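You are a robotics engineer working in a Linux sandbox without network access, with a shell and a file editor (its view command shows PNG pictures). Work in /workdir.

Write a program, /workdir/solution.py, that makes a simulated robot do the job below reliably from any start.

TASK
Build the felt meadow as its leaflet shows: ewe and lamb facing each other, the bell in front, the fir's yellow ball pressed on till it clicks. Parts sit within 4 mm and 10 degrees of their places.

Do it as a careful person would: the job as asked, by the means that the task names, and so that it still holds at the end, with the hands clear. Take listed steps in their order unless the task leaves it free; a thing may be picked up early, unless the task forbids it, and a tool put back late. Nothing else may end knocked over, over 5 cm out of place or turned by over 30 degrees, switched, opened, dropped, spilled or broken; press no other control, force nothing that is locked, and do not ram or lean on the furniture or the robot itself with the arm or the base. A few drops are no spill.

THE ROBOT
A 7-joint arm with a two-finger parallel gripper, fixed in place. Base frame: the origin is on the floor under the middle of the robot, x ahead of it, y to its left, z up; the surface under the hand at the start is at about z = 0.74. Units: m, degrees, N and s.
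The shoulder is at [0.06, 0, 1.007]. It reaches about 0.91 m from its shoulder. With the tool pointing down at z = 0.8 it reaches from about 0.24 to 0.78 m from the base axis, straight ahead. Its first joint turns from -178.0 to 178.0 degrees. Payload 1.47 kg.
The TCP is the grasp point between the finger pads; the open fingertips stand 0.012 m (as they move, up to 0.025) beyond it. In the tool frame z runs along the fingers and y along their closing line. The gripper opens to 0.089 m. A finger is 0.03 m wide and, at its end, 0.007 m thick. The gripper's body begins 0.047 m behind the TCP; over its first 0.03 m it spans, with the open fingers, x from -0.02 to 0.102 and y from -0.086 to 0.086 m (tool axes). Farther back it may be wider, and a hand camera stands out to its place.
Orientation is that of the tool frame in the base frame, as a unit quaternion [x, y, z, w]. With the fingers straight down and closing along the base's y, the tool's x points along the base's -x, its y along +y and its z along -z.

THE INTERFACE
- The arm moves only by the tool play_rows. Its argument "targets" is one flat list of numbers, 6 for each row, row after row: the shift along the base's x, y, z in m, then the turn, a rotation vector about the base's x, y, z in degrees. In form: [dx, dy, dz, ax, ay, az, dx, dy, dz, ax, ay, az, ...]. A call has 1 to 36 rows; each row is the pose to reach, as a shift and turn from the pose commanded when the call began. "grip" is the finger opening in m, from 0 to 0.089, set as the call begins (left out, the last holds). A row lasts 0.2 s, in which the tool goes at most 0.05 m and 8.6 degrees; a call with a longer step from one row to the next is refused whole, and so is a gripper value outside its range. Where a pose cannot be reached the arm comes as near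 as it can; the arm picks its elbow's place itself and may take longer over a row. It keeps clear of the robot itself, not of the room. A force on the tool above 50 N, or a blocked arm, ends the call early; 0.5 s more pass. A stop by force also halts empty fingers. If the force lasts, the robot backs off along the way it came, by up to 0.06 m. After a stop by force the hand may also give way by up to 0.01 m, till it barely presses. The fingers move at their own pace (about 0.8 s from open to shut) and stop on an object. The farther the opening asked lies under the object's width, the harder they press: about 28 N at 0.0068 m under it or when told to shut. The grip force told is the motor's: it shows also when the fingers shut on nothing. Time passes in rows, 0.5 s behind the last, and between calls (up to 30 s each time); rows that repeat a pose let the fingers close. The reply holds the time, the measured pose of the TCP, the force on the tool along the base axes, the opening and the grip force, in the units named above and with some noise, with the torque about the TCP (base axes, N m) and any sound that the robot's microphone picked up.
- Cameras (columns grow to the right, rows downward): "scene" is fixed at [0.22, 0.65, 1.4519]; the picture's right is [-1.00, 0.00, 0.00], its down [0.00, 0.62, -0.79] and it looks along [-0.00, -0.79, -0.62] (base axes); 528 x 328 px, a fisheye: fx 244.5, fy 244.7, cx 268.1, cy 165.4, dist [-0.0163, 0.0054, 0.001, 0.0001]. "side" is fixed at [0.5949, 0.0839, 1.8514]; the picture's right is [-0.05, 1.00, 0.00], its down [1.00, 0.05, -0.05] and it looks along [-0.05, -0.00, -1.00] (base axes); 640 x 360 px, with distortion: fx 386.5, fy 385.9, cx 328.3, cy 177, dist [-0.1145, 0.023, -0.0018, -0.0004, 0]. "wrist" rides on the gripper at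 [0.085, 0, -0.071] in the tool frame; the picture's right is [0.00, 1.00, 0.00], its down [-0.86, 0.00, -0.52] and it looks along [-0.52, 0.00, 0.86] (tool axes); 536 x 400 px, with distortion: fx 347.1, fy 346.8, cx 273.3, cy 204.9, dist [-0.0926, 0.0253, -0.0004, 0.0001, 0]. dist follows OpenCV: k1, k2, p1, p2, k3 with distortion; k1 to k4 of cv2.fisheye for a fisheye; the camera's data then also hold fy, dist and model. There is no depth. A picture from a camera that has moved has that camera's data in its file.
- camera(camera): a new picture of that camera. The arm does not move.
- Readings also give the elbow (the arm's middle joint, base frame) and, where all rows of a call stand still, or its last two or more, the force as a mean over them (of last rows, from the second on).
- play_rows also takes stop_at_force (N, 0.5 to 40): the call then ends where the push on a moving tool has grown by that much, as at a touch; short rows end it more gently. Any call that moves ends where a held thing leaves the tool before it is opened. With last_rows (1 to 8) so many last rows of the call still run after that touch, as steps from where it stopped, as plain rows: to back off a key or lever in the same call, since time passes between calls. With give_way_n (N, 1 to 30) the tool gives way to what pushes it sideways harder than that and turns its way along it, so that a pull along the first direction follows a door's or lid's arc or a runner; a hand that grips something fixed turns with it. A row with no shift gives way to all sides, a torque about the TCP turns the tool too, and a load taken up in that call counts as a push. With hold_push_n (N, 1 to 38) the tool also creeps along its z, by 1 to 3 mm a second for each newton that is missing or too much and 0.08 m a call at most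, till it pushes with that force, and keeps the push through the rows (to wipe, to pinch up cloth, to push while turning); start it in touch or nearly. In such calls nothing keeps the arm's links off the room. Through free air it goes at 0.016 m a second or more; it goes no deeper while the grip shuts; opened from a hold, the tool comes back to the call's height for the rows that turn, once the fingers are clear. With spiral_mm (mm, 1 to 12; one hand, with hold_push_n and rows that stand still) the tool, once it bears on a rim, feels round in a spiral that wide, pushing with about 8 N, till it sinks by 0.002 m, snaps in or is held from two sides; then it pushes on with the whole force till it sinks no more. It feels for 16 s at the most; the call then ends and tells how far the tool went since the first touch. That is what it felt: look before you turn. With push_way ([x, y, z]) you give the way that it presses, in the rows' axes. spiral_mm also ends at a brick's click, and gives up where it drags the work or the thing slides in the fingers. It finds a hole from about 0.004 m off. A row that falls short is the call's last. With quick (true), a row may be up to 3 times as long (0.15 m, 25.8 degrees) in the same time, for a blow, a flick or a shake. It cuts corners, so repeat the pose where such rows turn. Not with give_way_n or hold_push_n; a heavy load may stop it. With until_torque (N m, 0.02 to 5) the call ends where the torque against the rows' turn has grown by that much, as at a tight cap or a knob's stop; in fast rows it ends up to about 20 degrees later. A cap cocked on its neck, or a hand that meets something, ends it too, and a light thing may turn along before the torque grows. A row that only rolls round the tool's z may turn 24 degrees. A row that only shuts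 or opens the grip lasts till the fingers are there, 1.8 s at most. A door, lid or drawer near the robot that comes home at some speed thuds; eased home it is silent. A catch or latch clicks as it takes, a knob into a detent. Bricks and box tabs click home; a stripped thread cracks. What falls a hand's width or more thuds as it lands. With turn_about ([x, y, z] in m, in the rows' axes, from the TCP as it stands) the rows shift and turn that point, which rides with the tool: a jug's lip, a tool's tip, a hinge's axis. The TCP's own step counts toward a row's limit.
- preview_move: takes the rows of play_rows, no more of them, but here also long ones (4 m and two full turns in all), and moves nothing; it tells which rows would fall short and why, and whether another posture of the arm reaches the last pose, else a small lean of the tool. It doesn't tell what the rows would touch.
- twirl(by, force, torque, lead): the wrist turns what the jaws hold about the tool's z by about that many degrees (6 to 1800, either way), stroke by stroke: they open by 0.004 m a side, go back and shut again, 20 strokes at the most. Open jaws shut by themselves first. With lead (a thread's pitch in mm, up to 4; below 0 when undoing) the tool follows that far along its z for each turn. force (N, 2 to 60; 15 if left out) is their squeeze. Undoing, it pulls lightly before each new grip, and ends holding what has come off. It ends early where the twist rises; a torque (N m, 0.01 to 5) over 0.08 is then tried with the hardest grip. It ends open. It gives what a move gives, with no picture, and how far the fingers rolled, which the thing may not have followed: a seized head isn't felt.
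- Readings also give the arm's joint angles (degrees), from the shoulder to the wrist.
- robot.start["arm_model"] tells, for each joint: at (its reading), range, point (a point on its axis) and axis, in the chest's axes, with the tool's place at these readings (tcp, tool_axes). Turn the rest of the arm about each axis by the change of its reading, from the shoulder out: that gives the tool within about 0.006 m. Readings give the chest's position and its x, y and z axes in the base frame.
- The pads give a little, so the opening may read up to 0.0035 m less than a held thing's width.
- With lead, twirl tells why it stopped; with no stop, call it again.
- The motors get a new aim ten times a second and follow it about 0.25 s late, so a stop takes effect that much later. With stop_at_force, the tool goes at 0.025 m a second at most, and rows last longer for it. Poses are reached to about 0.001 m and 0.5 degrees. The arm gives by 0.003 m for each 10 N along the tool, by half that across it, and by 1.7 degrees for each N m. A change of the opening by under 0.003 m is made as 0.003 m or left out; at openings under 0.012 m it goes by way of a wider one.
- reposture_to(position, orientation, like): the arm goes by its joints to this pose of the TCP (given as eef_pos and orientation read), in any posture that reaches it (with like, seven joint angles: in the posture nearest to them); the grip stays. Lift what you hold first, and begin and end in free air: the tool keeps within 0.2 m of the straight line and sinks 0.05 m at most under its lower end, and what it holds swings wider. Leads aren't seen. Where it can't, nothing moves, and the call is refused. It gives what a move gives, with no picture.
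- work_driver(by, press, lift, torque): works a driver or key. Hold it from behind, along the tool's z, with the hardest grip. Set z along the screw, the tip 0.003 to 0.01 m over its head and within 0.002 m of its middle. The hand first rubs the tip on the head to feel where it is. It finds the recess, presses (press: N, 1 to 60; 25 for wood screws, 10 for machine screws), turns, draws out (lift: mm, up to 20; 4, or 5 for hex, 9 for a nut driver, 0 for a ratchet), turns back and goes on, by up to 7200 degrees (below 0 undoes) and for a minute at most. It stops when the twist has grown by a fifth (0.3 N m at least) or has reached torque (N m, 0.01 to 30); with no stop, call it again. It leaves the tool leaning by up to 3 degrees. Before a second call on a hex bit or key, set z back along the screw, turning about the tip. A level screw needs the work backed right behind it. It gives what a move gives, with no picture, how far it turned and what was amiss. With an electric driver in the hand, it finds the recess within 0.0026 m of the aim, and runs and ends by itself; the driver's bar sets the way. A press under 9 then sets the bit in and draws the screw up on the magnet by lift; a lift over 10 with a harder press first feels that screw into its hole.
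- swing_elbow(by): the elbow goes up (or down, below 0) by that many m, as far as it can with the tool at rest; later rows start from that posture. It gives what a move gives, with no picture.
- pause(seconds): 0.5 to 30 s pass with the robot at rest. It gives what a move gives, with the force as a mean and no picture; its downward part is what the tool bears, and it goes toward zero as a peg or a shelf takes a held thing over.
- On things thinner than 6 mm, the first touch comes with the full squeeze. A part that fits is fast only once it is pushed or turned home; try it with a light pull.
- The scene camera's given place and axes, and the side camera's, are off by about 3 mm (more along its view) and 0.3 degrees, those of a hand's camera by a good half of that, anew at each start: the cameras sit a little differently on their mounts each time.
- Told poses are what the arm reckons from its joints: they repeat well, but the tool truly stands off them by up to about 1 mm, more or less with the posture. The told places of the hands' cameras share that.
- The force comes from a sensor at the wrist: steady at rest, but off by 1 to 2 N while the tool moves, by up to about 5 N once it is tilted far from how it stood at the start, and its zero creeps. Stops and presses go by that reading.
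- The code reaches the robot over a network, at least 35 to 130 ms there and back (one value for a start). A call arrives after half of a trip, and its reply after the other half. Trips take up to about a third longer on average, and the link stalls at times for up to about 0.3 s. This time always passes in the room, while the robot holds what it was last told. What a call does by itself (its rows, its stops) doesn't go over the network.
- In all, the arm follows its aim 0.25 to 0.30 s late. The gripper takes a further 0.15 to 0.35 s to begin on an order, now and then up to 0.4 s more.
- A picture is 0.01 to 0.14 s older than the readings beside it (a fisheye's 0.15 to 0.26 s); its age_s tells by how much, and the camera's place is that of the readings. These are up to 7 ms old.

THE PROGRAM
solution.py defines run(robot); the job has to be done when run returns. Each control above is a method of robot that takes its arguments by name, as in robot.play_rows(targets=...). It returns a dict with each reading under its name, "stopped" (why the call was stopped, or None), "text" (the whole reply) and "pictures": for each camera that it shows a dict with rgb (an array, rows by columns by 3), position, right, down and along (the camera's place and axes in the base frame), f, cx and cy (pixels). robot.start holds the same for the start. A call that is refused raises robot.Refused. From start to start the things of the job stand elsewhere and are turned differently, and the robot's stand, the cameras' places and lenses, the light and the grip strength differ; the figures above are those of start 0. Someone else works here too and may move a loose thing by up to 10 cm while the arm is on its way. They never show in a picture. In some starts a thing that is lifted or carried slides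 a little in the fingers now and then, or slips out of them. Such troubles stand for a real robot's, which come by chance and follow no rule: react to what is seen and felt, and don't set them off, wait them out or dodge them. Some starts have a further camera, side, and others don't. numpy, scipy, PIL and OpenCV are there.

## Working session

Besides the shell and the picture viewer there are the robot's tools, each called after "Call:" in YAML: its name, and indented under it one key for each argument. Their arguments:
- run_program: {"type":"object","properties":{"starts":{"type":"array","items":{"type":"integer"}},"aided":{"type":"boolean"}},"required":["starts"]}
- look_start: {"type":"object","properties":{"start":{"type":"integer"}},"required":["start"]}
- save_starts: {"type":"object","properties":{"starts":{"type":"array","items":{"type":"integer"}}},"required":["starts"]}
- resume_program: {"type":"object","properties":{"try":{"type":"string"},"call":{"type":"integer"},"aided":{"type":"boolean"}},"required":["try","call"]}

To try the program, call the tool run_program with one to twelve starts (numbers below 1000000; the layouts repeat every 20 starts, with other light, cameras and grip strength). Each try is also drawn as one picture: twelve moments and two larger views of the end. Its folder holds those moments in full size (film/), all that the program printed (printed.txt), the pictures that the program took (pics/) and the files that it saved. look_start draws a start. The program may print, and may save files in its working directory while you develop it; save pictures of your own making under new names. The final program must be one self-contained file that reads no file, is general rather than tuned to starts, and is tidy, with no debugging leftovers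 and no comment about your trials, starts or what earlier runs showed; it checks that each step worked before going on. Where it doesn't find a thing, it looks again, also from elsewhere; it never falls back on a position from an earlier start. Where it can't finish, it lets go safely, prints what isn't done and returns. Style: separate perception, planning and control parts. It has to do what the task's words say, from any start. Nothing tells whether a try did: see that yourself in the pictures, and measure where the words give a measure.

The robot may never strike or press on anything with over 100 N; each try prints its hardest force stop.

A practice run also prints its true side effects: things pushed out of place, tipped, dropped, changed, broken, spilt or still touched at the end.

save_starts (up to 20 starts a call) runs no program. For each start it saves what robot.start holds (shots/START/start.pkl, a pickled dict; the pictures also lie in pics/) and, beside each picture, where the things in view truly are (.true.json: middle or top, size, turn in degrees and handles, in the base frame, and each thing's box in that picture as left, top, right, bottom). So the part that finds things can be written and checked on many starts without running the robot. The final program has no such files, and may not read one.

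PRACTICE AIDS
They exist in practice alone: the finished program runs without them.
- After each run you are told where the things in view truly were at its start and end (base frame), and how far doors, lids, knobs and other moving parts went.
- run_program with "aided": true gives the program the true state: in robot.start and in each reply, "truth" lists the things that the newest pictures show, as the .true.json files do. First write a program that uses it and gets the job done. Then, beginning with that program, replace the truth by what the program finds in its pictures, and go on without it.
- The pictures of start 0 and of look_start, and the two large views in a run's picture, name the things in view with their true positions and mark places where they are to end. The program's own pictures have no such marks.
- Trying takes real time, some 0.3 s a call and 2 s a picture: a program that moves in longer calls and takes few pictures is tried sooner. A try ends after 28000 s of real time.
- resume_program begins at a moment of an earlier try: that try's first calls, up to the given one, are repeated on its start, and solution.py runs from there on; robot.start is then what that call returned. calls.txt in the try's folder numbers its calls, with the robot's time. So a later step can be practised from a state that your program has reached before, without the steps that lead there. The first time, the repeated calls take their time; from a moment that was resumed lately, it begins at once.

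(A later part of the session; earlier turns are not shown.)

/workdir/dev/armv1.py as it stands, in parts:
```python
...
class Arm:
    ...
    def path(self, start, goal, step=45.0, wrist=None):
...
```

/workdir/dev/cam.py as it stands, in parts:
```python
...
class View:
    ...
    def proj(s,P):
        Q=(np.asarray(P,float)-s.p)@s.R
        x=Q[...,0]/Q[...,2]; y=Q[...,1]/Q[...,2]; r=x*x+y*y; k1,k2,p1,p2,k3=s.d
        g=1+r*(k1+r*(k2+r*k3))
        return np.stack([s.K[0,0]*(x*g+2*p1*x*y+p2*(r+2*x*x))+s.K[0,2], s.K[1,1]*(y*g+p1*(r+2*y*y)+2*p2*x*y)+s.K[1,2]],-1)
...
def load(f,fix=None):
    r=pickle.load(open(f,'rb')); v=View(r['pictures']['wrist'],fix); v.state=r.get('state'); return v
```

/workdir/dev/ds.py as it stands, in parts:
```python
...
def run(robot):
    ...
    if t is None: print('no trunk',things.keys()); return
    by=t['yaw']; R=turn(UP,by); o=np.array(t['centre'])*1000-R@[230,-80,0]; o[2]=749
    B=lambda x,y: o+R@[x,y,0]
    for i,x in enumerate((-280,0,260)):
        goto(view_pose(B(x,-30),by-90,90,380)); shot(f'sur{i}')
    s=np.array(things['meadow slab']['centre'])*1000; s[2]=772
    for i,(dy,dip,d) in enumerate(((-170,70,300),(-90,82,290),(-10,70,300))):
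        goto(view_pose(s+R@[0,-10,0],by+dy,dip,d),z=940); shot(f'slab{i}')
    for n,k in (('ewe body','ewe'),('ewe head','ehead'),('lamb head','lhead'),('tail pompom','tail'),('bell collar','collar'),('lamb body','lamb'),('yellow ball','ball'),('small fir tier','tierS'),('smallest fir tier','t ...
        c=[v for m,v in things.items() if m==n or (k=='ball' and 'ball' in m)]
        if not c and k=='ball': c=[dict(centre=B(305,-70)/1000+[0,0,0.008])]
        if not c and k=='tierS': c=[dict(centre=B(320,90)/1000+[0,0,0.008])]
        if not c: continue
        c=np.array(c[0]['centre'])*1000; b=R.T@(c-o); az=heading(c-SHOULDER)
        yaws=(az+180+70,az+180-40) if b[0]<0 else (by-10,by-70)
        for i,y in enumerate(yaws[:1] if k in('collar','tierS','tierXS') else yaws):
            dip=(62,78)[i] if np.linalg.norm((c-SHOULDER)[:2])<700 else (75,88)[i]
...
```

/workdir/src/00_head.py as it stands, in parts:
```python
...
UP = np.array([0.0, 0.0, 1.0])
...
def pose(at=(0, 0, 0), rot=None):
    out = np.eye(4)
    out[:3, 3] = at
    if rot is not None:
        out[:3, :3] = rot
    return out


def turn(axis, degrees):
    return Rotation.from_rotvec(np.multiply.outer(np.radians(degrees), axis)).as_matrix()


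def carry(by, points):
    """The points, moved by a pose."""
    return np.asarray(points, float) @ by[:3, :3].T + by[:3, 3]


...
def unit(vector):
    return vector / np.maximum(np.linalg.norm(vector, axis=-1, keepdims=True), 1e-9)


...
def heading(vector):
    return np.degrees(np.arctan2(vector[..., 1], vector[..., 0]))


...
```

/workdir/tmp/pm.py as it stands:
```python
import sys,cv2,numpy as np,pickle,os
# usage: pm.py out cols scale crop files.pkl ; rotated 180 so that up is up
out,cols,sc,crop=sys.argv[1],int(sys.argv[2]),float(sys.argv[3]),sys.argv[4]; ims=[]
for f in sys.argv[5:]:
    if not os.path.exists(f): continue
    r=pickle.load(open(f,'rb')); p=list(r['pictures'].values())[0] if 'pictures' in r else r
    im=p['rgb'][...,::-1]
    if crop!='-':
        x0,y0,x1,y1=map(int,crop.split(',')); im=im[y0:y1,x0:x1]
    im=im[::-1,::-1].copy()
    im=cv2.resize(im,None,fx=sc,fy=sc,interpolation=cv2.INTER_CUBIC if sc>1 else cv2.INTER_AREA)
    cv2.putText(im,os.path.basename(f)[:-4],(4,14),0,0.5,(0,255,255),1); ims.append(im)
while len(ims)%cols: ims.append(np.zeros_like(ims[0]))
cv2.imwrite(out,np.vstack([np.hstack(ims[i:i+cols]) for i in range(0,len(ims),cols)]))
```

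View /workdir/tmp/a.png

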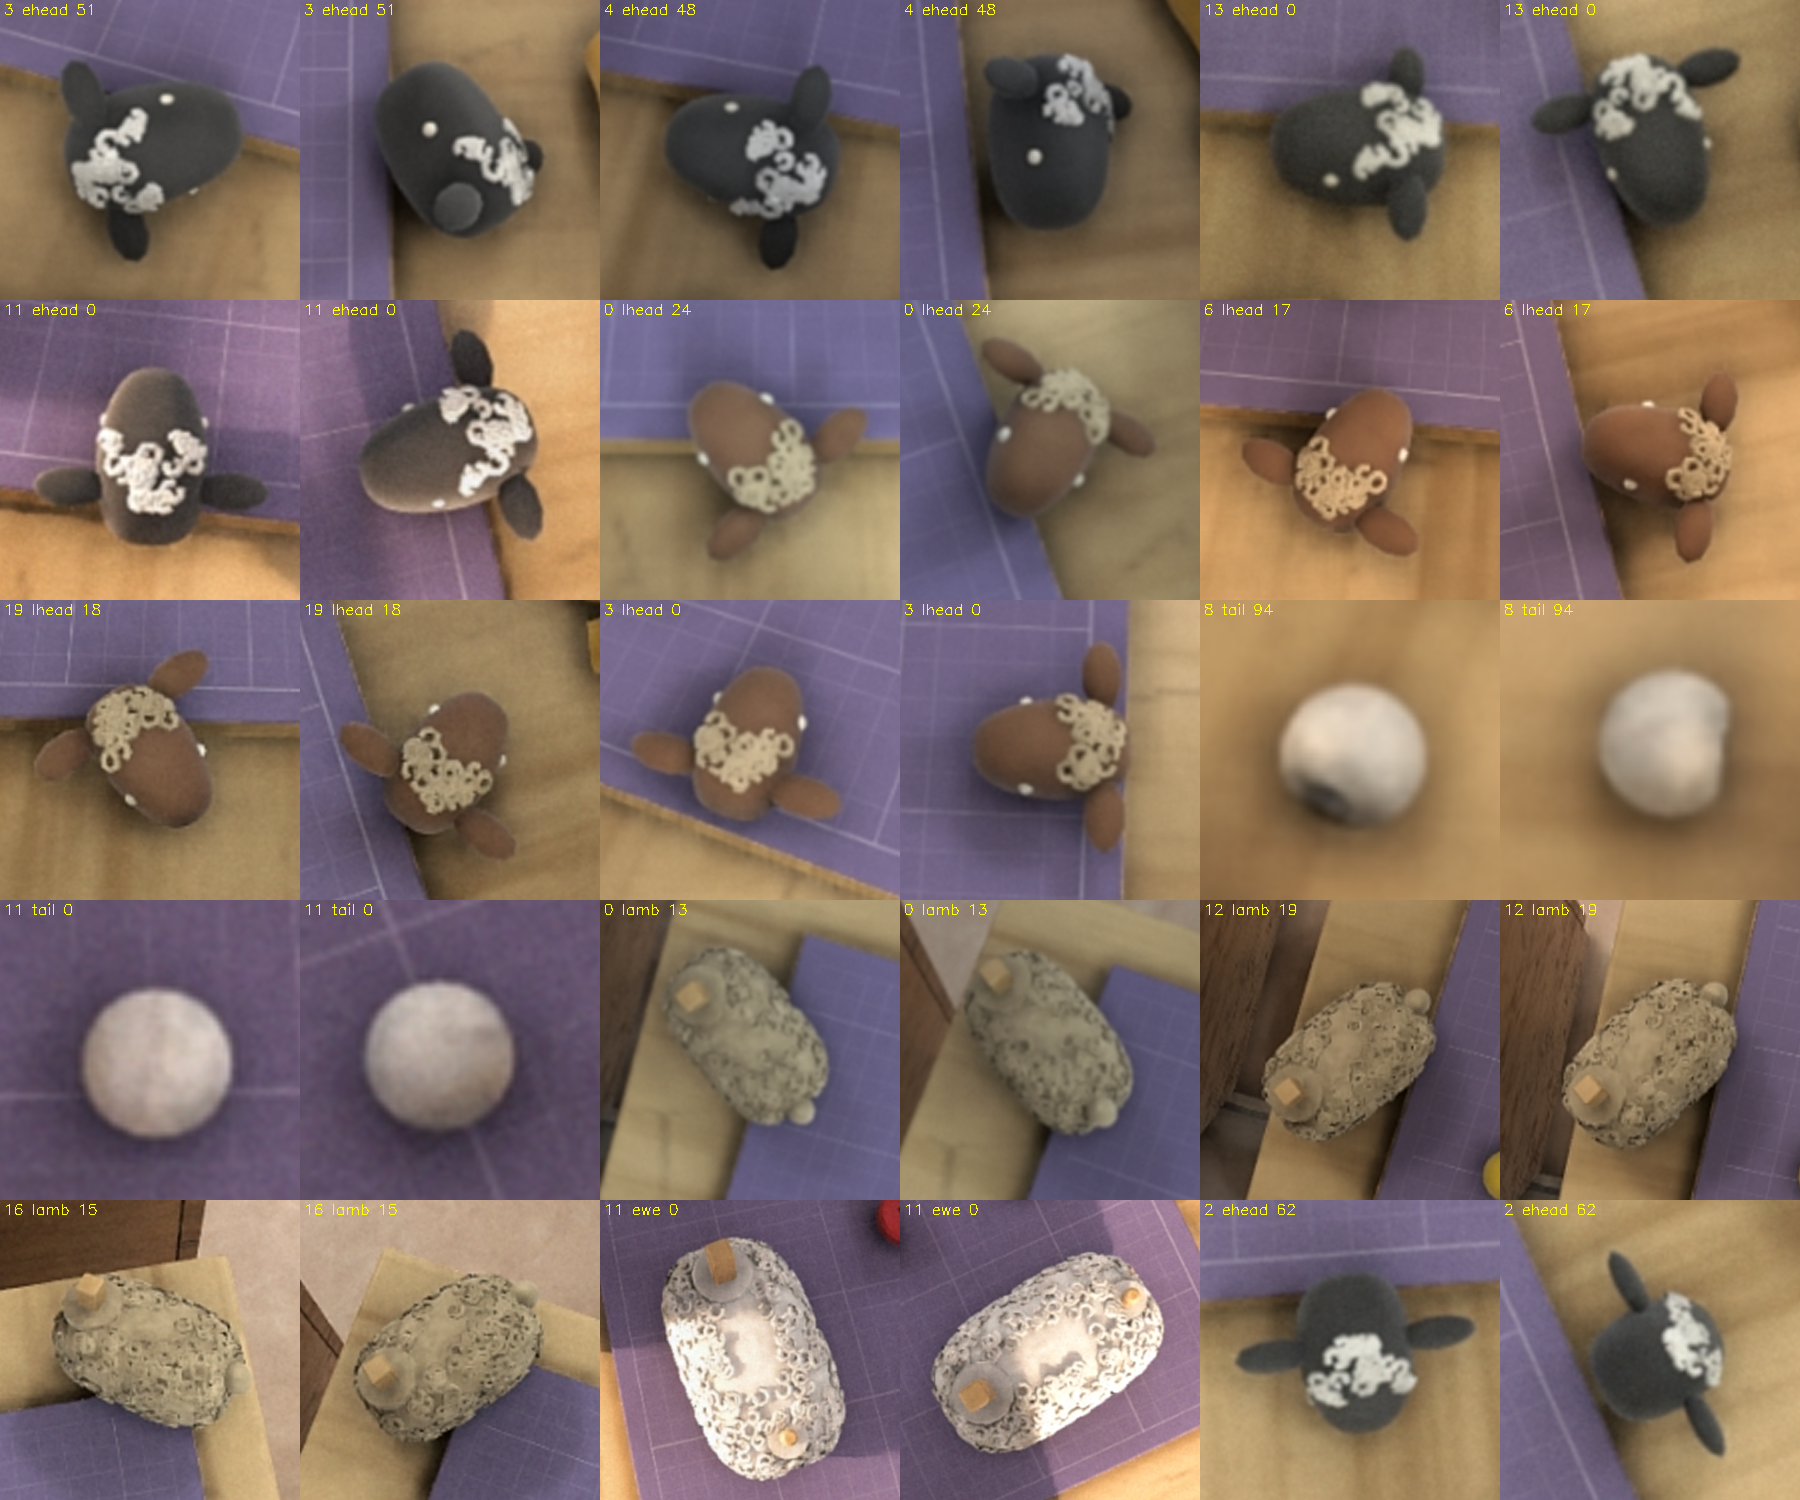

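```bash
cd /workdir; grep -A3 "SHORT\|STOP" data/8/log.txt | head -12; cat > tmp/col.py <<'E'
import sys; sys.path.insert(0,'dev')
from cam import *
import glob,os
np.set_printoptions(precision=2)
for i in (0,2,3,4,6,8,11,12,13,16,19):
    M=[];G=[]
    for f in sorted(glob.glob(f'data/{i}/*.pkl')):
        if 'things' in f: continue
        v=load(f); im=cv2.blur(v.rgb,(3,3)).astype(float); L=np.log(im+4)
        m=(L[...,2]-L[...,1]>0.1)&(L[...,0]-L[...,1]>-0.12)&(im.mean(2)>40)&(L[...,0]-L[...,2]<0.1)
        M.append(np.median(L[m],0))
        g=(L[...,1]-L[...,2]>0.5)&(L[...,1]-L[...,0]>0.1)
        if g.sum()>5000: G.append(np.median(L[g],0))
    f=lambda M:(lambda M:np.c_[M.mean(1),M[:,0]-M[:,1],M[:,2]-M[:,1]])(np.array(M))
    M=f(M);G=f(G); print(i,'mat',M.mean(0),M.std(0),'green',G.mean(0),G.std(0),'diff',G.mean(0)-M.mean(0))
E
python3 tmp/col.py
```

```text
STOP time: 87.8
eef_pos: [0.7268, 0.0962, 0.9292]
orientation: [0.709, 0.639, 0.22, -0.202]
force: [-0.3, -0.1, -0.9]
--
STOP time: 89.9
eef_pos: [0.7264, 0.098, 0.9277]
orientation: [0.704, 0.64, 0.226, -0.208]
force: [-0.2, -0.1, 0.0]
0 mat [4.72 0.06 0.3 ] [0.07 0.   0.01] green [ 4.66 -0.39 -0.59] [0.07 0.01 0.03] diff [-0.06 -0.45 -0.89]
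2 mat [4.75 0.11 0.24] [0.09 0.   0.  ] green [ 4.64 -0.33 -0.66] [0.07 0.01 0.03] diff [-0.11 -0.44 -0.9 ]
3 mat [4.72 0.12 0.26] [0.07 0.01 0.01] green [ 4.6  -0.32 -0.64] [0.06 0.02 0.04] diff [-0.12 -0.44 -0.9 ]
4 mat [4.63 0.09 0.31] [0.07 0.01 0.01] green [ 4.52 -0.35 -0.6 ] [0.05 0.01 0.03] diff [-0.11 -0.44 -0.9 ]
6 mat [4.76 0.23 0.16] [0.06 0.01 0.01] green [ 4.61 -0.21 -0.74] [0.13 0.02 0.05] diff [-0.16 -0.44 -0.89]
8 mat [4.68 0.16 0.21] [0.1  0.   0.01] green [ 4.58 -0.29 -0.7 ] [0.08 0.01 0.04] diff [-0.1  -0.45 -0.9 ]
11 mat [4.62 0.17 0.25] [0.05 0.01 0.01] green [ 4.52 -0.28 -0.65] [0.07 0.02 0.03] diff [-0.1  -0.45 -0.9 ]
12 mat [4.7  0.14 0.23] [0.07 0.01 0.01] green [ 4.57 -0.31 -0.67] [0.08 0.02 0.04] diff [-0.13 -0.45 -0.9 ]
13 mat [4.69 0.12 0.21] [0.08 0.01 0.01] green [ 4.55 -0.33 -0.7 ] [0.06 0.02 0.04] diff [-0.14 -0.45 -0.91]
16 mat [4.8  0.1  0.26] [0.06 0.01 0.01] green [ 4.65 -0.34 -0.63] [0.16 0.02 0.04] diff [-0.14 -0.44 -0.89]
19 mat [4.66 0.12 0.25] [0.07 0.01 0.01] green [ 4.53 -0.33 -0.65] [0.11 0.02 0.04] diff [-0.13 -0.44 -0.9 ]
```

```bash
cd /workdir; tail -n 36 data/8/log.txt | grep -v "^chest\|torque\|grip" | cut -c1-330; cat tmp/sf2.py | head -40
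```

```text
ball0 t 81.7 err [ 0.2 -0.7 -0.1] j [38.8, 37.4, -49.8, 84.0, 39.8, 84.8, -141.3] j7pred -116
ball1 t 84.4 err [ 0.6 -0.6 -0.2] j [55.2, 29.3, -62.5, 105.1, 50.4, 62.7, -92.6] j7pred -57
STOP time: 87.8
eef_pos: [0.7268, 0.0962, 0.9292]
orientation: [0.709, 0.639, 0.22, -0.202]
force: [-0.3, -0.1, -0.9]
joint angles: [21.2, 48.5, -41.8, 67.5, 65.0, 84.8, -108.8]
elbow: [0.301, 0.0559, 1.1721]
joints allow a turn about the tool's z of: [280.0, -70.0]
the wrist leant on something, up to 46 N
hardest press of base, trunk or arm so far: 40 N
stops so far: 1
stopped in row 5: the arm was blocked (hand on something outside); the commanded pose is now the measured one
STOP time: 89.9
eef_pos: [0.7264, 0.098, 0.9277]
orientation: [0.704, 0.64, 0.226, -0.208]
force: [-0.2, -0.1, 0.0]
joint angles: [20.5, 48.4, -40.7, 67.8, 65.3, 84.7, -109.6]
elbow: [0.3021, 0.054, 1.1722]
joints allow a turn about the tool's z of: [280.0, -70.0]
the wrist leant on something, up to 55 N
hardest press of base, trunk or arm so far: 55 N
stops so far: 2
stopped in row 2: the arm was blocked (hand on something outside); the commanded pose is now the measured one
tierS0 t 89.9 err [0. 0. 0.] j [20.5, 48.4, -40.7, 67.8, 65.3, 84.7, -109.6] j7pred -76
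tierXS0 t 93.9 err [ 0.2 -0.1 -0.3] j [46.8, 33.5, -45.7, 87.8, 37.9, 79.5, -131.6] j7pred -107
import sys; sys.path.insert(0,'dev')
from shapefit import *
def ewe(p):
    out=[(blob(p['a'],p['b'],p['c'],p['n'],p['m'],(0,0,p['h']),floor=0),0,None)]
    out.append((lathe([(p['sr'],p['sz']-10),(p['sr'],p['sz'])],(p['px'],0,0)),0,None))
    out.append((prism([(p['pw'],p['sz']),(p['pw'],p['pz']-0.8),(p['pw']-0.8,p['pz'])],(p['px'],0,0)),1,None))
    if 'tx' in p: out.append((lathe([(p['tr'],p['t0']),(p['tr'],p['t1']-0.8),(p['tr']-0.8,p['t1'])],(p['tx'],0,0),16),1,None))
    else: out.append((blob(p['qa'],p['qb'],p['qc'],at=(p['qx'],0,p['qz']),k=24),0,None))
    return out
base=dict(a=46,b=27,c=28,n=2.8,m=2.8,h=26,sr=11,sz=53,px=29,pw=3.6,pz=72,tx=-35,tr=2.6,t0=50,t1=60)
p,im=fit(views9('ewe'),ewe,dict(x=543,y=236,z=749,yaw=-103,**base),['x','y','yaw']+list(base),name='ewe')
base=dict(a=35,b=20.5,c=22,n=2.8,m=2.8,h=20,sr=11,sz=41,px=22,pw=3.6,pz=52,qa=5,qb=5,qc=7,qx=-35,qz=28)
p,im2=fit(views9('lamb'),ewe,dict(x=278,y=-365,z=749,yaw=-48,**base),['x','y','yaw']+list(base),name='lamb')
cv2.imwrite('tmp/a.png',np.vstack([im,im2])[...,::-1])
```

```bash
cd /workdir; python3 - <<'E'
import numpy as np
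from scipy.spatial.transform import Rotation as R
z=R.from_quat([0.709,0.639,0.22,-0.202]).as_matrix()[:,2]; p=np.array([726.8,96.2,929.2]); B=R.from_euler('z',45,degrees=True)
for s in (0,100,150,247,300): print(s,B.apply(p-s*z-[459.5,346.5,0]).round())
E
cat tmp/env2.py | head -30; python3 tmp/pm.py tmp/a.png 2 1 - data/8/tierS0.pkl data/8/ball0.pkl; ls runs/016_start8/film | head -20
```

```text
0 [366.  12. 929.]
100 [ 402.  -32. 1011.]
150 [ 420.  -54. 1052.]
247 [ 456.  -96. 1132.]
300 [ 475. -120. 1176.]
import sys; sys.path.insert(0,'dev'); sys.path.insert(0,'tmp')
from cam import *
from ortho import bench
def tri(rays):
    A=np.zeros((3,3)); b=np.zeros(3)
    for o,d in rays: M=np.eye(3)-np.outer(d,d); A+=M; b+=M@o
    p=np.linalg.solve(A,b); return p,[round(float(np.linalg.norm(np.cross(p-o,d))),3) for o,d in rays]
def side(i,u,v):
    V=View(pickle.load(open(f'shots/{i}/start.pkl','rb'))['pictures']['side']); o,R=bench(i)
    return R.T@(V.p-o),R.T@V.ray([u/1.55,v/1.55])
def wr(n,u,v):
    V=load(f'runs/006_start9/{n}.pkl'); o,R=bench(9)
    return R.T@(V.p-o),R.T@V.ray([535-(u%643)/1.2,399-(v%480)/1.2])
print('cab front',tri([side(3,749,451),side(6,754,411),side(12,772,460),side(1,756,144),wr('tierL5',455,131),wr('lamb6',275,620),wr('tierXL5',1560,138)]))
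print('cab back',tri([side(3,793,349),side(6,786,304),side(12,812,354),side(1,691,68),wr('tierL5',270,132),wr('tierS5',897,155)]))
print('table back right',tri([side(3,811,222),side(6,784,182),side(12,822,214)]))
print('table front right',tri([side(3,634,502),side(6,652,480),side(12,657,528),side(1,746,262),wr('lamb6',430,700)]))
print('mat br',tri([side(3,724,306),side(6,711,277),side(12,738,308),wr('tierL5',251,182),wr('tierS5',860,248)]))
print('mat fr',tri([side(3,620,465),side(6,632,447),side(12,640,487),wr('lamb6',377,710),wr('ball5',667,935),wr('lamb5',1725,859)]))
print('mat fl',tri([side(3,300,218),side(6,275,246),side(12,269,246),side(1,331,444)]))
def onz(r,z): o,d=r; return o+d*(z-o[2])/d[2]
for r in (side(3,654,238),side(12,672,248),side(3,476,123),side(12,469,135),side(1,302,214),side(1,513,115)): print('leaf bottom',onz(r,0.745))
print('leaf top right',tri([side(3,742,103),side(6,709,82),side(12,756,90)]))
for z in (0.95,1.0,1.05): print(z,onz(side(3,742,103),z),onz(side(1,208,76),z))
print('switch',tri([side(3,946,135),side(6,897,77),side(12,952,88)]))
for n,u in (('tierL5',258),('tierS5',884)): print(wr(n,u,120))
print('drawer corner',tri([side(3,908,135),side(6,868,88),side(12,908,118)]))
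00_0s.png
01_6s.png
02_18s.png
03_24s.png
04_39s.png
05_44s.png
06_54s.png
07_60s.png
08_70s.png
09_77s.png
10_90s.png
11_94s.png
```

View /workdir/runs/016_start8/film.png

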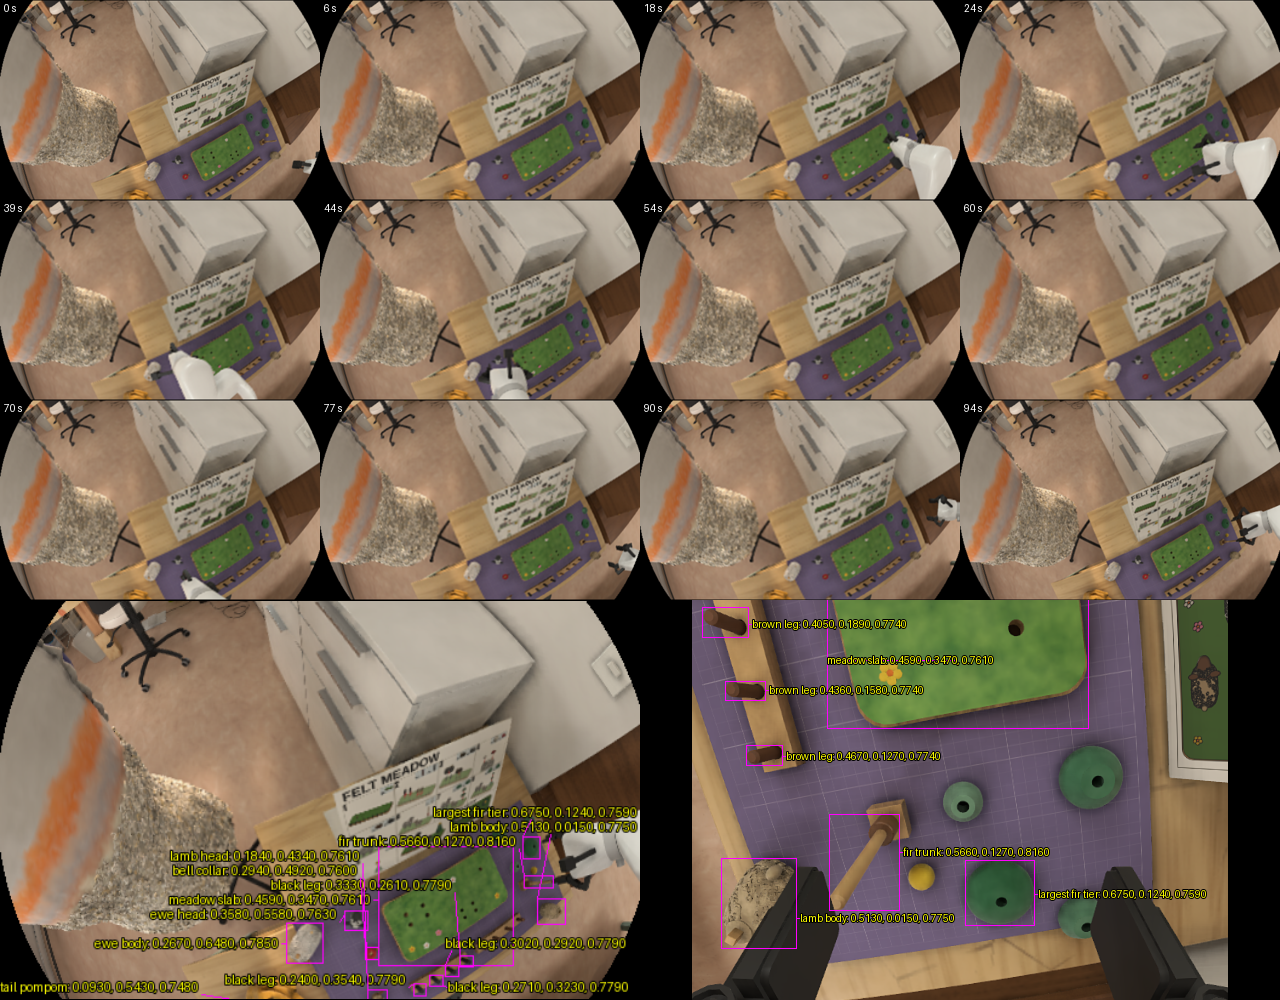

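```bash
cd /workdir; sed -i 's/^from scipy.spatial.transform import Rotation/from scipy.spatial import ConvexHull\nfrom scipy.spatial.transform import Rotation/' src/00_head.py
cat > src/10_parts.py <<'E'
# ---------------------------------------------------------------------------------------------
# The parts: what they look like, where they may be held and where the leaflet puts them.
# A part's origin is the middle of its underside; z is up and x is the way an animal faces.
# ---------------------------------------------------------------------------------------------

TABLE_TOP, MAT_TOP, SLAB_HEIGHT = 740.0, 749.0, 23.0
HOLE_DEPTH = 13.0


def oval(size, at, power=(2.0, 2.0), taper=0.0, steps=16):
    """Points on a superellipsoid, cut off flat at z = 0."""
    u, v = np.meshgrid(np.linspace(-np.pi / 2, np.pi / 2, steps // 2 + 1),
                       np.linspace(0, 2 * np.pi, steps, endpoint=False))
    ray = np.stack([np.sin(u), np.cos(u) * np.cos(v), np.cos(u) * np.sin(v)], -1).reshape(-1, 3)
    along, around = power
    girth = (abs(ray[:, 1:]) ** around).sum(1) ** (along / around)
    points = ray * (abs(ray[:, :1]) ** along + girth[:, None]) ** (-1 / along)
    points[:, 1] *= 1 - taper * points[:, 0]
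    return np.maximum(points * size + at, [-np.inf, -np.inf, 0])


def lathe(profile, at=(0, 0), steps=32):
    """Points on a round body from its (radius, height) profile."""
    angle = np.linspace(0, 2 * np.pi, steps, endpoint=False)
    return np.vstack([np.c_[at[0] + r * np.cos(angle), at[1] + r * np.sin(angle), np.full(steps, z)]
                      for r, z in profile])


def square(profile, at=(0, 0)):
    """Points on a square post from its (half width, height) profile."""
    return np.array([[at[0] + i * w, at[1] + j * w, z] for w, z in profile for i in (-1, 1) for j in (-1, 1)])


def box(xs, ys, zs):
    return np.array(list(product(xs, ys, zs)), float)


class Piece:
    """A convex piece of a part. One that faces a way is a flat mark on the part, such as a hole."""

    def __init__(self, points, colours, faces=None, weight=1.0):
        self.colours, self.weight = tuple(colours.split()), weight
        self.faces = None if faces is None else np.array(faces, float)
        if faces is not None:
            points = np.vstack([points, points - 0.1 * self.faces])
        self.hull = ConvexHull(points)
        self.corners = points[self.hull.vertices]
        self.planes = np.unique(self.hull.equations.round(6), axis=0)
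        self.middle = (points.min(0) + points.max(0)) / 2
        self.radius = np.linalg.norm(points - self.middle, axis=1).max()

    def entry(self, start, way, grown=0.0):
        """How far along its way each ray enters the piece; infinite where it misses."""
        start, way = np.broadcast_arrays(start, way)
        out = np.full(len(way), np.inf)
        near = np.linalg.norm(np.cross(self.middle - start, way), axis=1) < self.radius + 2 * grown
        slope = way[near] @ self.planes[:, :3].T + 1e-12
        reach = (grown - self.planes[:, 3] - start[near] @ self.planes[:, :3].T) / slope
        first, last = np.where(slope < 0, reach, -np.inf).max(1), np.where(slope > 0, reach, np.inf).min(1)
        out[near] = np.where(first < last, first, np.inf)
        return out

    def covers(self, points):
        return (points @ self.planes[:, :3].T + self.planes[:, 3]).max(1) < (0.0 if self.faces is None else 0.5)

    def dots(self, count):
        """Points spread over the surface, their normals, and the area that each stands for."""
        triangles = self.hull.points[self.hull.simplices]
        areas = np.linalg.norm(np.cross(*(triangles[:, 1:] - triangles[:, :1]).transpose(1, 0, 2)), axis=1) / 2
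        order = np.lexsort((heading(triangles.mean(1)), (triangles.mean(1)[:, 2] / 3).round()))
        chosen = order[np.searchsorted(np.cumsum(areas[order]), (np.arange(count) + 0.5) / count * areas.sum())]
        mix = np.random.default_rng(0).dirichlet([1, 1, 1], count)
        return (np.einsum("nk,nkd->nd", mix, triangles[chosen]), self.hull.equations[chosen, :3],
                np.full(count, areas.sum() / count))


@dataclass(eq=False)
class Hold:
    """A way to grip a part: where the pads meet it and how wide it is there."""
    at: tuple
    width: float
    bites: tuple                # how far the fingertips may reach past that place, best first
    ways: tuple = ()            # headings of the closing line in the part; any, if none is given
    squeeze: float = None       # soft parts are held at this much under their width, others firmly


@dataclass(eq=False)
class Part:
    name: str
    pieces: list
    holds: list = field(default_factory=list)
    round: bool = False
    paint: object = None        # gives the colours of a point on the first piece, where they vary

    def __post_init__(self):
        self.corners = np.vstack([piece.corners for piece in self.pieces])
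        self.middle = self.pieces[0].middle
        self.radius = np.linalg.norm(self.corners - self.middle, axis=1).max()
        self.height = self.corners[:, 2].max()
        self.colours = self.pieces[0].colours
        dots, self.palette = [], []
        for piece in self.pieces:
            points, normals, areas = piece.dots(360 if piece is self.pieces[0] else 50)
            bare = np.ones(len(points), bool) if piece.faces is None else normals @ piece.faces > 0.9
            for other in self.pieces:
                if other is not piece and piece.faces is None:
                    bare &= ~other.covers(points)
            for point, normal, area in zip(points[bare], normals[bare], areas[bare]):
                painted = self.paint and piece is self.pieces[0]
                colours = tuple(self.paint(point).split()) if painted else piece.colours
                if colours not in self.palette:
                    self.palette.append(colours)
                dots.append([*point, *normal, area * piece.weight, self.palette.index(colours)])
        dots = np.array(dots, np.float32)
        self.dots, self.normals, self.areas, self.shades = dots[:, :3], dots[:, 3:6], dots[:, 6], dots[:, 7].astype(int)


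def four(half_x, half_y, at=(0, 0)):
    return [(at[0] + i * half_x, at[1] + j * half_y) for i in (-1, 1) for j in (-1, 1)]


def hole(radius, z, at=(0, 0), faces=1, weight=2.0):
    return Piece(lathe([(radius, z)], at, 24), "dark brown", (0, 0, faces), weight)


def socket(z, at=(0, 0), faces=1):
    return Piece(square([(4.1, z)], at), "dark brown wood", (0, 0, faces), 2.0)


def leg(name, colour, radius, length, width, bite):
    profile = [(radius - 1.8, 0), (radius, 1.8), (radius, length - 1.8), (radius - 1.8, length)]
    return Part(name, [Piece(lathe(profile, steps=20), colour)],
                [Hold((0, 0, length - 7), width, (bite, 7, 4))], round=True)


def neck(x, seat, top, half):
    return Piece(square([(half, seat), (half, top - 0.8), (half - 0.8, top)], (x, 0)), "wood", weight=4.0)


def head(name, size, power, taper, level, ear, eye, colour, curls, width):
    pieces = [Piece(oval(size, (0, 0, level), power, taper, 28), f"{colour} {curls}"), socket(0, (-8.8, 0), -1)]
    for side in (-1, 1):
        pieces.append(Piece(oval((4.6, 8.5, 2.5), np.multiply(ear, (1, side, 1))), colour, weight=1.5))
        pieces.append(Piece(oval((1.6, 1.6, 1.6), np.multiply(eye, (1, side, 1)), steps=10), "white", weight=3.0))

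    def paint(point):
        if point[2] > 1.75 * level and -14 < point[0] < -4:
            return curls
        return f"{colour} {curls}" if point[2] > 1.4 * level and point[0] < 4 else colour

    return Part(name, pieces, [Hold((-2, 0, level), width, (9, 5), (90, -90)),
                               Hold((0, 0, level), 2 * size[0], (8, 5), (0, 180))], paint=paint)


def tier(name, rim, top, width):
    profile = [(rim - 1.2, 0), (rim, 1.5), (rim - 0.4, 7), (top, 20)]
    return Part(name, [Piece(lathe(profile, steps=40), "fir"), hole(4.3, 20), hole(4.3, 0, faces=-1)],
                [Hold((0, 0, 5.5), width, (4, 2.5))], round=True)


def ball(name, colour, radius, level, bore):
    return Part(name, [Piece(oval((radius,) * 3, (0, 0, level), steps=28), colour), hole(bore, 0, faces=-1, weight=3.0)],
                [Hold((0, 0, level), 2 * radius, (level - 1.5, 3), squeeze=3.2)], round=True)


EWE_AT, LAMB_AT, FIR_AT = (-90, 20), (35, -40), (112, 35)
EWE_HOLES, LAMB_HOLES = four(23, 13.5, EWE_AT), four(17.48, 10.26, LAMB_AT)
SLAB_HOLES = np.array(EWE_HOLES + LAMB_HOLES + [FIR_AT])
SLAB = Part("slab", [Piece(np.vstack([lathe([(22, 0), (22, SLAB_HEIGHT)], at) for at in four(135, 55)]), "grass")]
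            + [hole(radius, SLAB_HEIGHT, at) for radius, at in zip([5.5] * 4 + [4.6] * 4 + [5.0], SLAB_HOLES)])
BLACK_LEG = leg("black leg", "dark", 5.25, 52, 10.8, 11)
BROWN_LEG = leg("brown leg", "brown", 4.4, 42, 9.2, 8)
EWE = Part("ewe's body",
           [Piece(oval((46.4, 28, 27.1), (0, 0, 25.4), (3.18, 3.17), steps=32), "white"), neck(27, 52.6, 71.5, 3.76),
            Piece(lathe([(2.55, 49.3), (2.55, 58.1), (1.8, 58.9)], (-34.2, 0), 12), "wood", weight=4.0),
            Piece(lathe([(10.1, 43), (10.1, 52.6)], (27, 0), 16), "white")]
           + [hole(5.8, 0, at, -1) for at in four(23, 13.5)],
           [Hold((0, 0, 25.4), 52.4, (13, 8), (90, -90))])
LAMB = Part("lamb's body",
            [Piece(oval((35.7, 21.3, 20.3), (0, 0, 19.7), (3.04, 3.31), steps=32), "beige"), neck(20.5, 39.9, 51.7, 3.6),
             Piece(oval((5.5, 4.5, 7.8), (-35.5, 0, 26.6)), "beige", weight=2.0),
             Piece(lathe([(10.6, 31), (10.6, 39.9)], (20.5, 0), 16), "beige")]
            + [hole(4.9, 0, at, -1) for at in four(17.48, 10.26)],
            [Hold((0, 0, 19.7), 40.0, (11, 7), (90, -90))])
EWE_HEAD = head("ewe's head", (21.9, 13.0, 14.9), (2.53, 2.64), 0.11, 13.2, (-12, 18.5, 19.4), (6.15, 11.35, 18.7),
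                "dark", "white", 26.8)
LAMB_HEAD = head("lamb's head", (19.0, 11.4, 13.65), (2.49, 2.45), 0.12, 11.8, (-12, 16.6, 17), (6, 10.4, 17),
                 "brown", "beige", 22.8)
COLLAR = Part("collar", [Piece(lathe([(11.2, 0), (12, 0.8), (12, 6.2), (11.2, 7)]), "red"), socket(7), socket(0, faces=-1),
                         Piece(oval((3.3, 3.3, 3.3), (17.5, 0, 3.5)), "yellow wood brown", weight=4.0)],
              [Hold((0, 0, 4), 24.0, (3.5, 2.5), (90, -90, 60, -60, 120, -120))])
POMPOM = ball("tail pompom", "white", 9.0, 5.8, 3.0)
BALL = ball("yellow ball", "yellow", 11.0, 7.3, 4.2)
TIERS = [tier("largest tier", 29, 14.8, 57.2), tier("large tier", 24.5, 13.1, 48.4),
         tier("small tier", 20, 11.1, 38.8), tier("smallest tier", 15.5, 8.9, 30.4)]
TRUNK = Part("trunk", [Piece(lathe([(2.4, 0), (4.04, 1.65), (4.04, 125.35), (2.4, 127)], steps=16), "wood"),
                       Piece(lathe([(8.7, 14.4), (8.7, 34.6)], steps=20), "brown")],
             [Hold((0, 0, 105), 8.0, (18, 8, 4))], round=True)


E
cat > tmp/col2.py <<'E'
import sys; sys.path.insert(0,'dev')
exec(open('src/00_head.py').read()+open('src/10_parts.py').read())
from cam import load,pickle
import glob,collections
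np.set_printoptions(precision=2,suppress=True)
def feat(rgb):
    L=np.log(cv2.GaussianBlur(rgb.astype(np.float32),(0,0),0.6)+10); return np.stack([L.mean(2),L[...,0]-L[...,2],(L[...,0]+L[...,2])/2-L[...,1]],-1)
N={'meadow slab':SLAB,'black leg':BLACK_LEG,'brown leg':BROWN_LEG,'ewe body':EWE,'lamb body':LAMB,'ewe head':EWE_HEAD,'lamb head':LAMB_HEAD,'bell collar':COLLAR,'tail pompom':POMPOM,'felt top ball':BALL,'largest fir tier':TIERS[0],'large fir tier':TIERS[1],'small fir tier':TIERS[2],'smallest fir tier':TIERS[3],'fir trunk':TRUNK}
S=collections.defaultdict(list)
for i in (0,2,3,4,6,8,11,12,13,16,19):
    T=pickle.load(open(f'data/{i}/things.pkl','rb')); ref=None
    t=T['fir trunk']; RB=turn(UP,t['yaw']); o=np.array(t['centre'])*1000-RB@[230,-80,0]; o[2]=0; B=pose(o,RB)
    for f in [f'data/{i}/sur1.pkl']+sorted(glob.glob(f'data/{i}/*[012].pkl')):
        v=load(f); F=feat(v.rgb)
        if ref is None:
            m=(F[...,2]>0.1)&(F[...,1]<0.15); ref=np.median(F[m],0); print(i,ref)
        F=F-ref
        def samp(P):
            uv=v.proj(P/1000).round().astype(int); ok=(uv[:,0]>2)&(uv[:,0]<533)&(uv[:,1]>2)&(uv[:,1]<255)&((P/1000-v.p)@v.R[:,2]>0.7*np.linalg.norm(P/1000-v.p,axis=1)); return F[uv[ok,1],uv[ok,0]],ok
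        rng=np.random.default_rng(0)
        for n,(x0,x1,y0,y1,z) in dict(mat=(-350,350,-200,125,749),table=(-350,400,-235,-215,740),table2=(372,405,-100,120,740),cloth=(-520,-460,-120,-40,770),rack=(-150,-40,-161,-157,763)).items():
            S[n].append(samp(carry(B,np.c_[rng.uniform(x0,x1,300),rng.uniform(y0,y1,300),np.full(300,z)]))[0])
        S['finger'].append(F[330:380:5,[60,90,470,490]].reshape(-1,3))
        for n,t in T.items():
            if t['tilt']: continue
            p=N[n]; R=turn(UP,t['yaw']); c=(p.corners.min(0)+p.corners.max(0))/2; P=pose(np.array(t['centre'])*1000-R@c,R)
            W=carry(P,p.dots); vis=((p.normals@R.T)*unit(v.p*1000-W)).sum(1)>0.55
            f,ok=samp(W[vis]); sh=p.shades[vis][ok]
            for k,c in enumerate(p.palette): S[n+':'+'+'.join(c)].append(f[sh==k])
for n,s in S.items():
    s=np.vstack(s)
    if len(s)>20: q=np.percentile(s,[16,50,84],axis=0); print(f'{n:34s}',len(s),q[1],q[0]-q[1],q[2]-q[1])
pickle.dump({n:np.vstack(s) for n,s in S.items()},open('tmp/colours.pkl','wb'))
E
time python3 tmp/col2.py
```

```text
0 [ 4.76 -0.23  0.17]Traceback (most recent call last):
  File "/workdir/tmp/col2.py", line 25, in <module>
    if t['tilt']: continue
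       ~^^^^^^^^
KeyError: 'tilt'

real	0m0.471s
user	0m0.579s
sys	0m0.063s
```

```bash
cd /workdir; sed -i "s/if t\['tilt'\]: continue/if t.get('tilt'): continue/" tmp/col2.py; time python3 tmp/col2.py
```

```text
0 [ 4.76 -0.23  0.17]Traceback (most recent call last):
  File "/workdir/tmp/col2.py", line 26, in <module>
    p=N[n]; R=turn(UP,t['yaw']); c=(p.corners.min(0)+p.corners.max(0))/2; P=pose(np.array(t['centre'])*1000-R@c,R)
      ~^^^
KeyError: 'yellow t-shirt'

real	0m0.443s
user	0m0.578s
sys	0m0.048s
```

```bash
cd /workdir; sed -i "s/if t.get('tilt'): continue/if t.get('tilt') or n not in N: continue/" tmp/col2.py; time python3 tmp/col2.py; python3 -c "
import pickle,glob
for i in (0,3,8,19):
  for n,t in pickle.load(open(f'data/{i}/things.pkl','rb')).items():
    if not any(k in n for k in('leg','ewe','lamb','tier','slab','collar','pom','trunk','ball')): print(i,t)"
```

```text
0 [ 4.76 -0.23  0.17]
2 [ 4.74 -0.12  0.17]
3 [ 4.77 -0.13  0.18]
4 [ 4.63 -0.19  0.19]
6 [4.77 0.08 0.18]
8 [ 4.74 -0.04  0.17]
11 [ 4.62 -0.07  0.2 ]
12 [ 4.84 -0.08  0.17]
13 [ 4.6  -0.08  0.15]
16 [ 4.82 -0.14  0.17]
19 [ 4.65 -0.12  0.17]
mat                                17105 [-0.03  0.02 -0.01] [-0.18 -0.03 -0.63] [0.14 0.42 0.02]
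table                              5232 [ 0.35  0.57 -0.24] [-0.14 -0.04 -0.01] [0.11 0.03 0.01]
table2                             10798 [ 0.18  0.64 -0.26] [-0.19 -0.03 -0.01] [0.13 0.03 0.01]
cloth                              3897 [-0.11  1.13 -0.4 ] [-0.3  -0.12 -0.02] [0.3  0.1  0.05]
rack                               5233 [ 0.18  0.63 -0.24] [-1.04 -0.37 -0.01] [0.15 0.04 0.06]
finger                             9280 [-0.79  0.22 -0.18] [-0.28 -0.06 -0.02] [0.28 0.09 0.02]
meadow slab:grass                  9617 [-0.07  0.43 -0.65] [-0.1  -0.03 -0.02] [0.09 0.03 0.03]
meadow slab:dark+brown             13506 [-0.96  0.73 -0.51] [-0.73 -0.27 -0.11] [0.74 0.15 0.22]
black leg:dark                     362 [-0.68  0.18 -0.18] [-0.45 -0.05 -0.05] [0.45 0.42 0.03]
ewe body:white                     4667 [ 0.44  0.19 -0.19] [-0.2  -0.02 -0.01] [0.16 0.04 0.01]
ewe body:wood                      513 [ 0.33  0.59 -0.24] [-0.15 -0.29 -0.02] [0.13 0.09 0.04]
ewe head:dark                      2787 [-0.5   0.15 -0.18] [-0.21 -0.03 -0.01] [0.19 0.03 0.03]
ewe head:dark+white                1479 [-0.34  0.17 -0.19] [-0.25 -0.02 -0.01] [0.79 0.03 0.01]
ewe head:white                     935 [ 0.11  0.18 -0.19] [-0.64 -0.03 -0.01] [0.42 0.03 0.02]
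bell collar:red                    8159 [-0.25  1.1   0.35] [-0.13 -0.08 -0.06] [0.1  0.05 0.03]
bell collar:dark+brown+wood        2111 [-0.39  1.    0.15] [-0.6  -0.3  -0.32] [0.24 0.14 0.18]
bell collar:yellow+wood+brown      872 [-0.23  0.76 -0.24] [-0.24 -0.54 -0.11] [0.29 0.22 0.22]
tail pompom:white                  4909 [ 0.48  0.18 -0.18] [-0.25 -0.03 -0.01] [0.16 0.03 0.02]
brown leg:brown                    1237 [-0.45  0.72 -0.14] [-0.45 -0.09 -0.06] [0.34 0.07 0.02]
fir trunk:wood                     323 [-0.15  0.7  -0.23] [-0.25 -0.07 -0.02] [0.34 0.07 0.03]
fir trunk:brown                    234 [-0.33  0.69 -0.17] [-0.19 -0.08 -0.04] [0.25 0.08 0.02]
largest fir tier:fir               5405 [-0.41 -0.03 -0.59] [-0.13 -0.04 -0.04] [0.11 0.04 0.07]
largest fir tier:dark+brown        847 [-1.23 -0.   -0.55] [-0.79 -0.03 -0.05] [0.73 0.06 0.1 ]
large fir tier:fir                 4544 [-0.29 -0.01 -0.52] [-0.14 -0.03 -0.03] [0.1  0.03 0.05]
large fir tier:dark+brown          1010 [-0.94  0.01 -0.51] [-0.7  -0.04 -0.07] [0.66 0.02 0.03]
small fir tier:fir                 1831 [-0.18  0.04 -0.45] [-0.16 -0.02 -0.01] [0.12 0.03 0.04]
small fir tier:dark+brown          444 [-0.99  0.05 -0.45] [-0.79 -0.04 -0.06] [0.78 0.02 0.04]
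smallest fir tier:fir              2771 [-0.08  0.07 -0.39] [-0.23 -0.02 -0.02] [0.17 0.02 0.03]
smallest fir tier:dark+brown       956 [-0.81  0.07 -0.41] [-0.81 -0.04 -0.07] [0.82 0.02 0.03]
felt top ball:yellow               396 [ 0.03  1.23 -0.56] [-0.13 -0.39 -0.03] [0.1  0.06 0.18]
lamb body:beige                    1597 [ 0.14  0.49 -0.23] [-0.19 -0.03 -0.01] [0.14 0.03 0.01]
lamb body:wood                     103 [ 0.27  0.66 -0.25] [-0.11 -0.06 -0.01] [0.1  0.03 0.01]
lamb head:brown                    2140 [-0.24  0.64 -0.16] [-0.18 -0.15 -0.01] [0.12 0.04 0.03]
lamb head:brown+beige              891 [-0.16  0.6  -0.17] [-0.2  -0.13 -0.04] [0.28 0.05 0.02]
lamb head:beige                    687 [ 0.22  0.46 -0.23] [-0.27 -0.02 -0.01] [0.14 0.07 0.02]
lamb head:white                    513 [-0.1   0.28 -0.14] [-0.32 -0.13 -0.03] [0.31 0.18 0.07]
0 {'name': 'yellow t-shirt', 'centre': [0.173, 0.474, 0.769], 'corners': [[0.207, 0.557, 0.757], [0.074, 0.491, 0.743], [0.135, 0.362, 0.745], [0.255, 0.454, 0.749]], 'top_z': 0.833, 'own_corners': [[0.156, 0.413, 0.742], [0.117, 0.467, 0.742], [0.1, 0.52, 0.744], [0.209, 0.476, 0.741]], 'lies_open': 0.21, 'neck': [0.129, 0.517, 0.767]}
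0 {'name': 'leaflet', 'centre': [0.739, 0.343, 0.873], 'size': [0.42, 0.193, 0.265], 'yaw': -45.0, 'tilt': 0, 'foot_top_z': [0.74, 1.005]}
0 {'name': 'purple project board', 'centre': [0.537, 0.142, 0.753], 'size': [0.72, 0.34, 0.026], 'yaw': -45.0, 'tilt': 0, 'foot_top_z': [0.74, 0.766]}
0 {'name': 'red beads drawer', 'centre': [0.958, -0.243, 0.91], 'handles': [[0.904, -0.298, 0.904]], 'moves': 'slides', 'axis': [-0.71, -0.71, 0.0], 'now': 0.0, 'shut_open': [0.0, 0.129]}
0 {'name': 'red thread drawer', 'centre': [0.958, -0.243, 1.002], 'handles': [[0.904, -0.298, 0.996]], 'moves': 'slides', 'axis': [-0.71, -0.71, 0.0], 'now': 0.0, 'shut_open': [0.0, 0.129]}
0 {'name': 'red buttons drawer', 'centre': [0.958, -0.243, 0.818], 'handles': [[0.904, -0.298, 0.812]], 'moves': 'slides', 'axis': [-0.71, -0.71, 0.0], 'now': 0.0, 'shut_open': [0.0, 0.129]}
real	0m3.026s
user	0m2.707s
sys	0m0.482s
```

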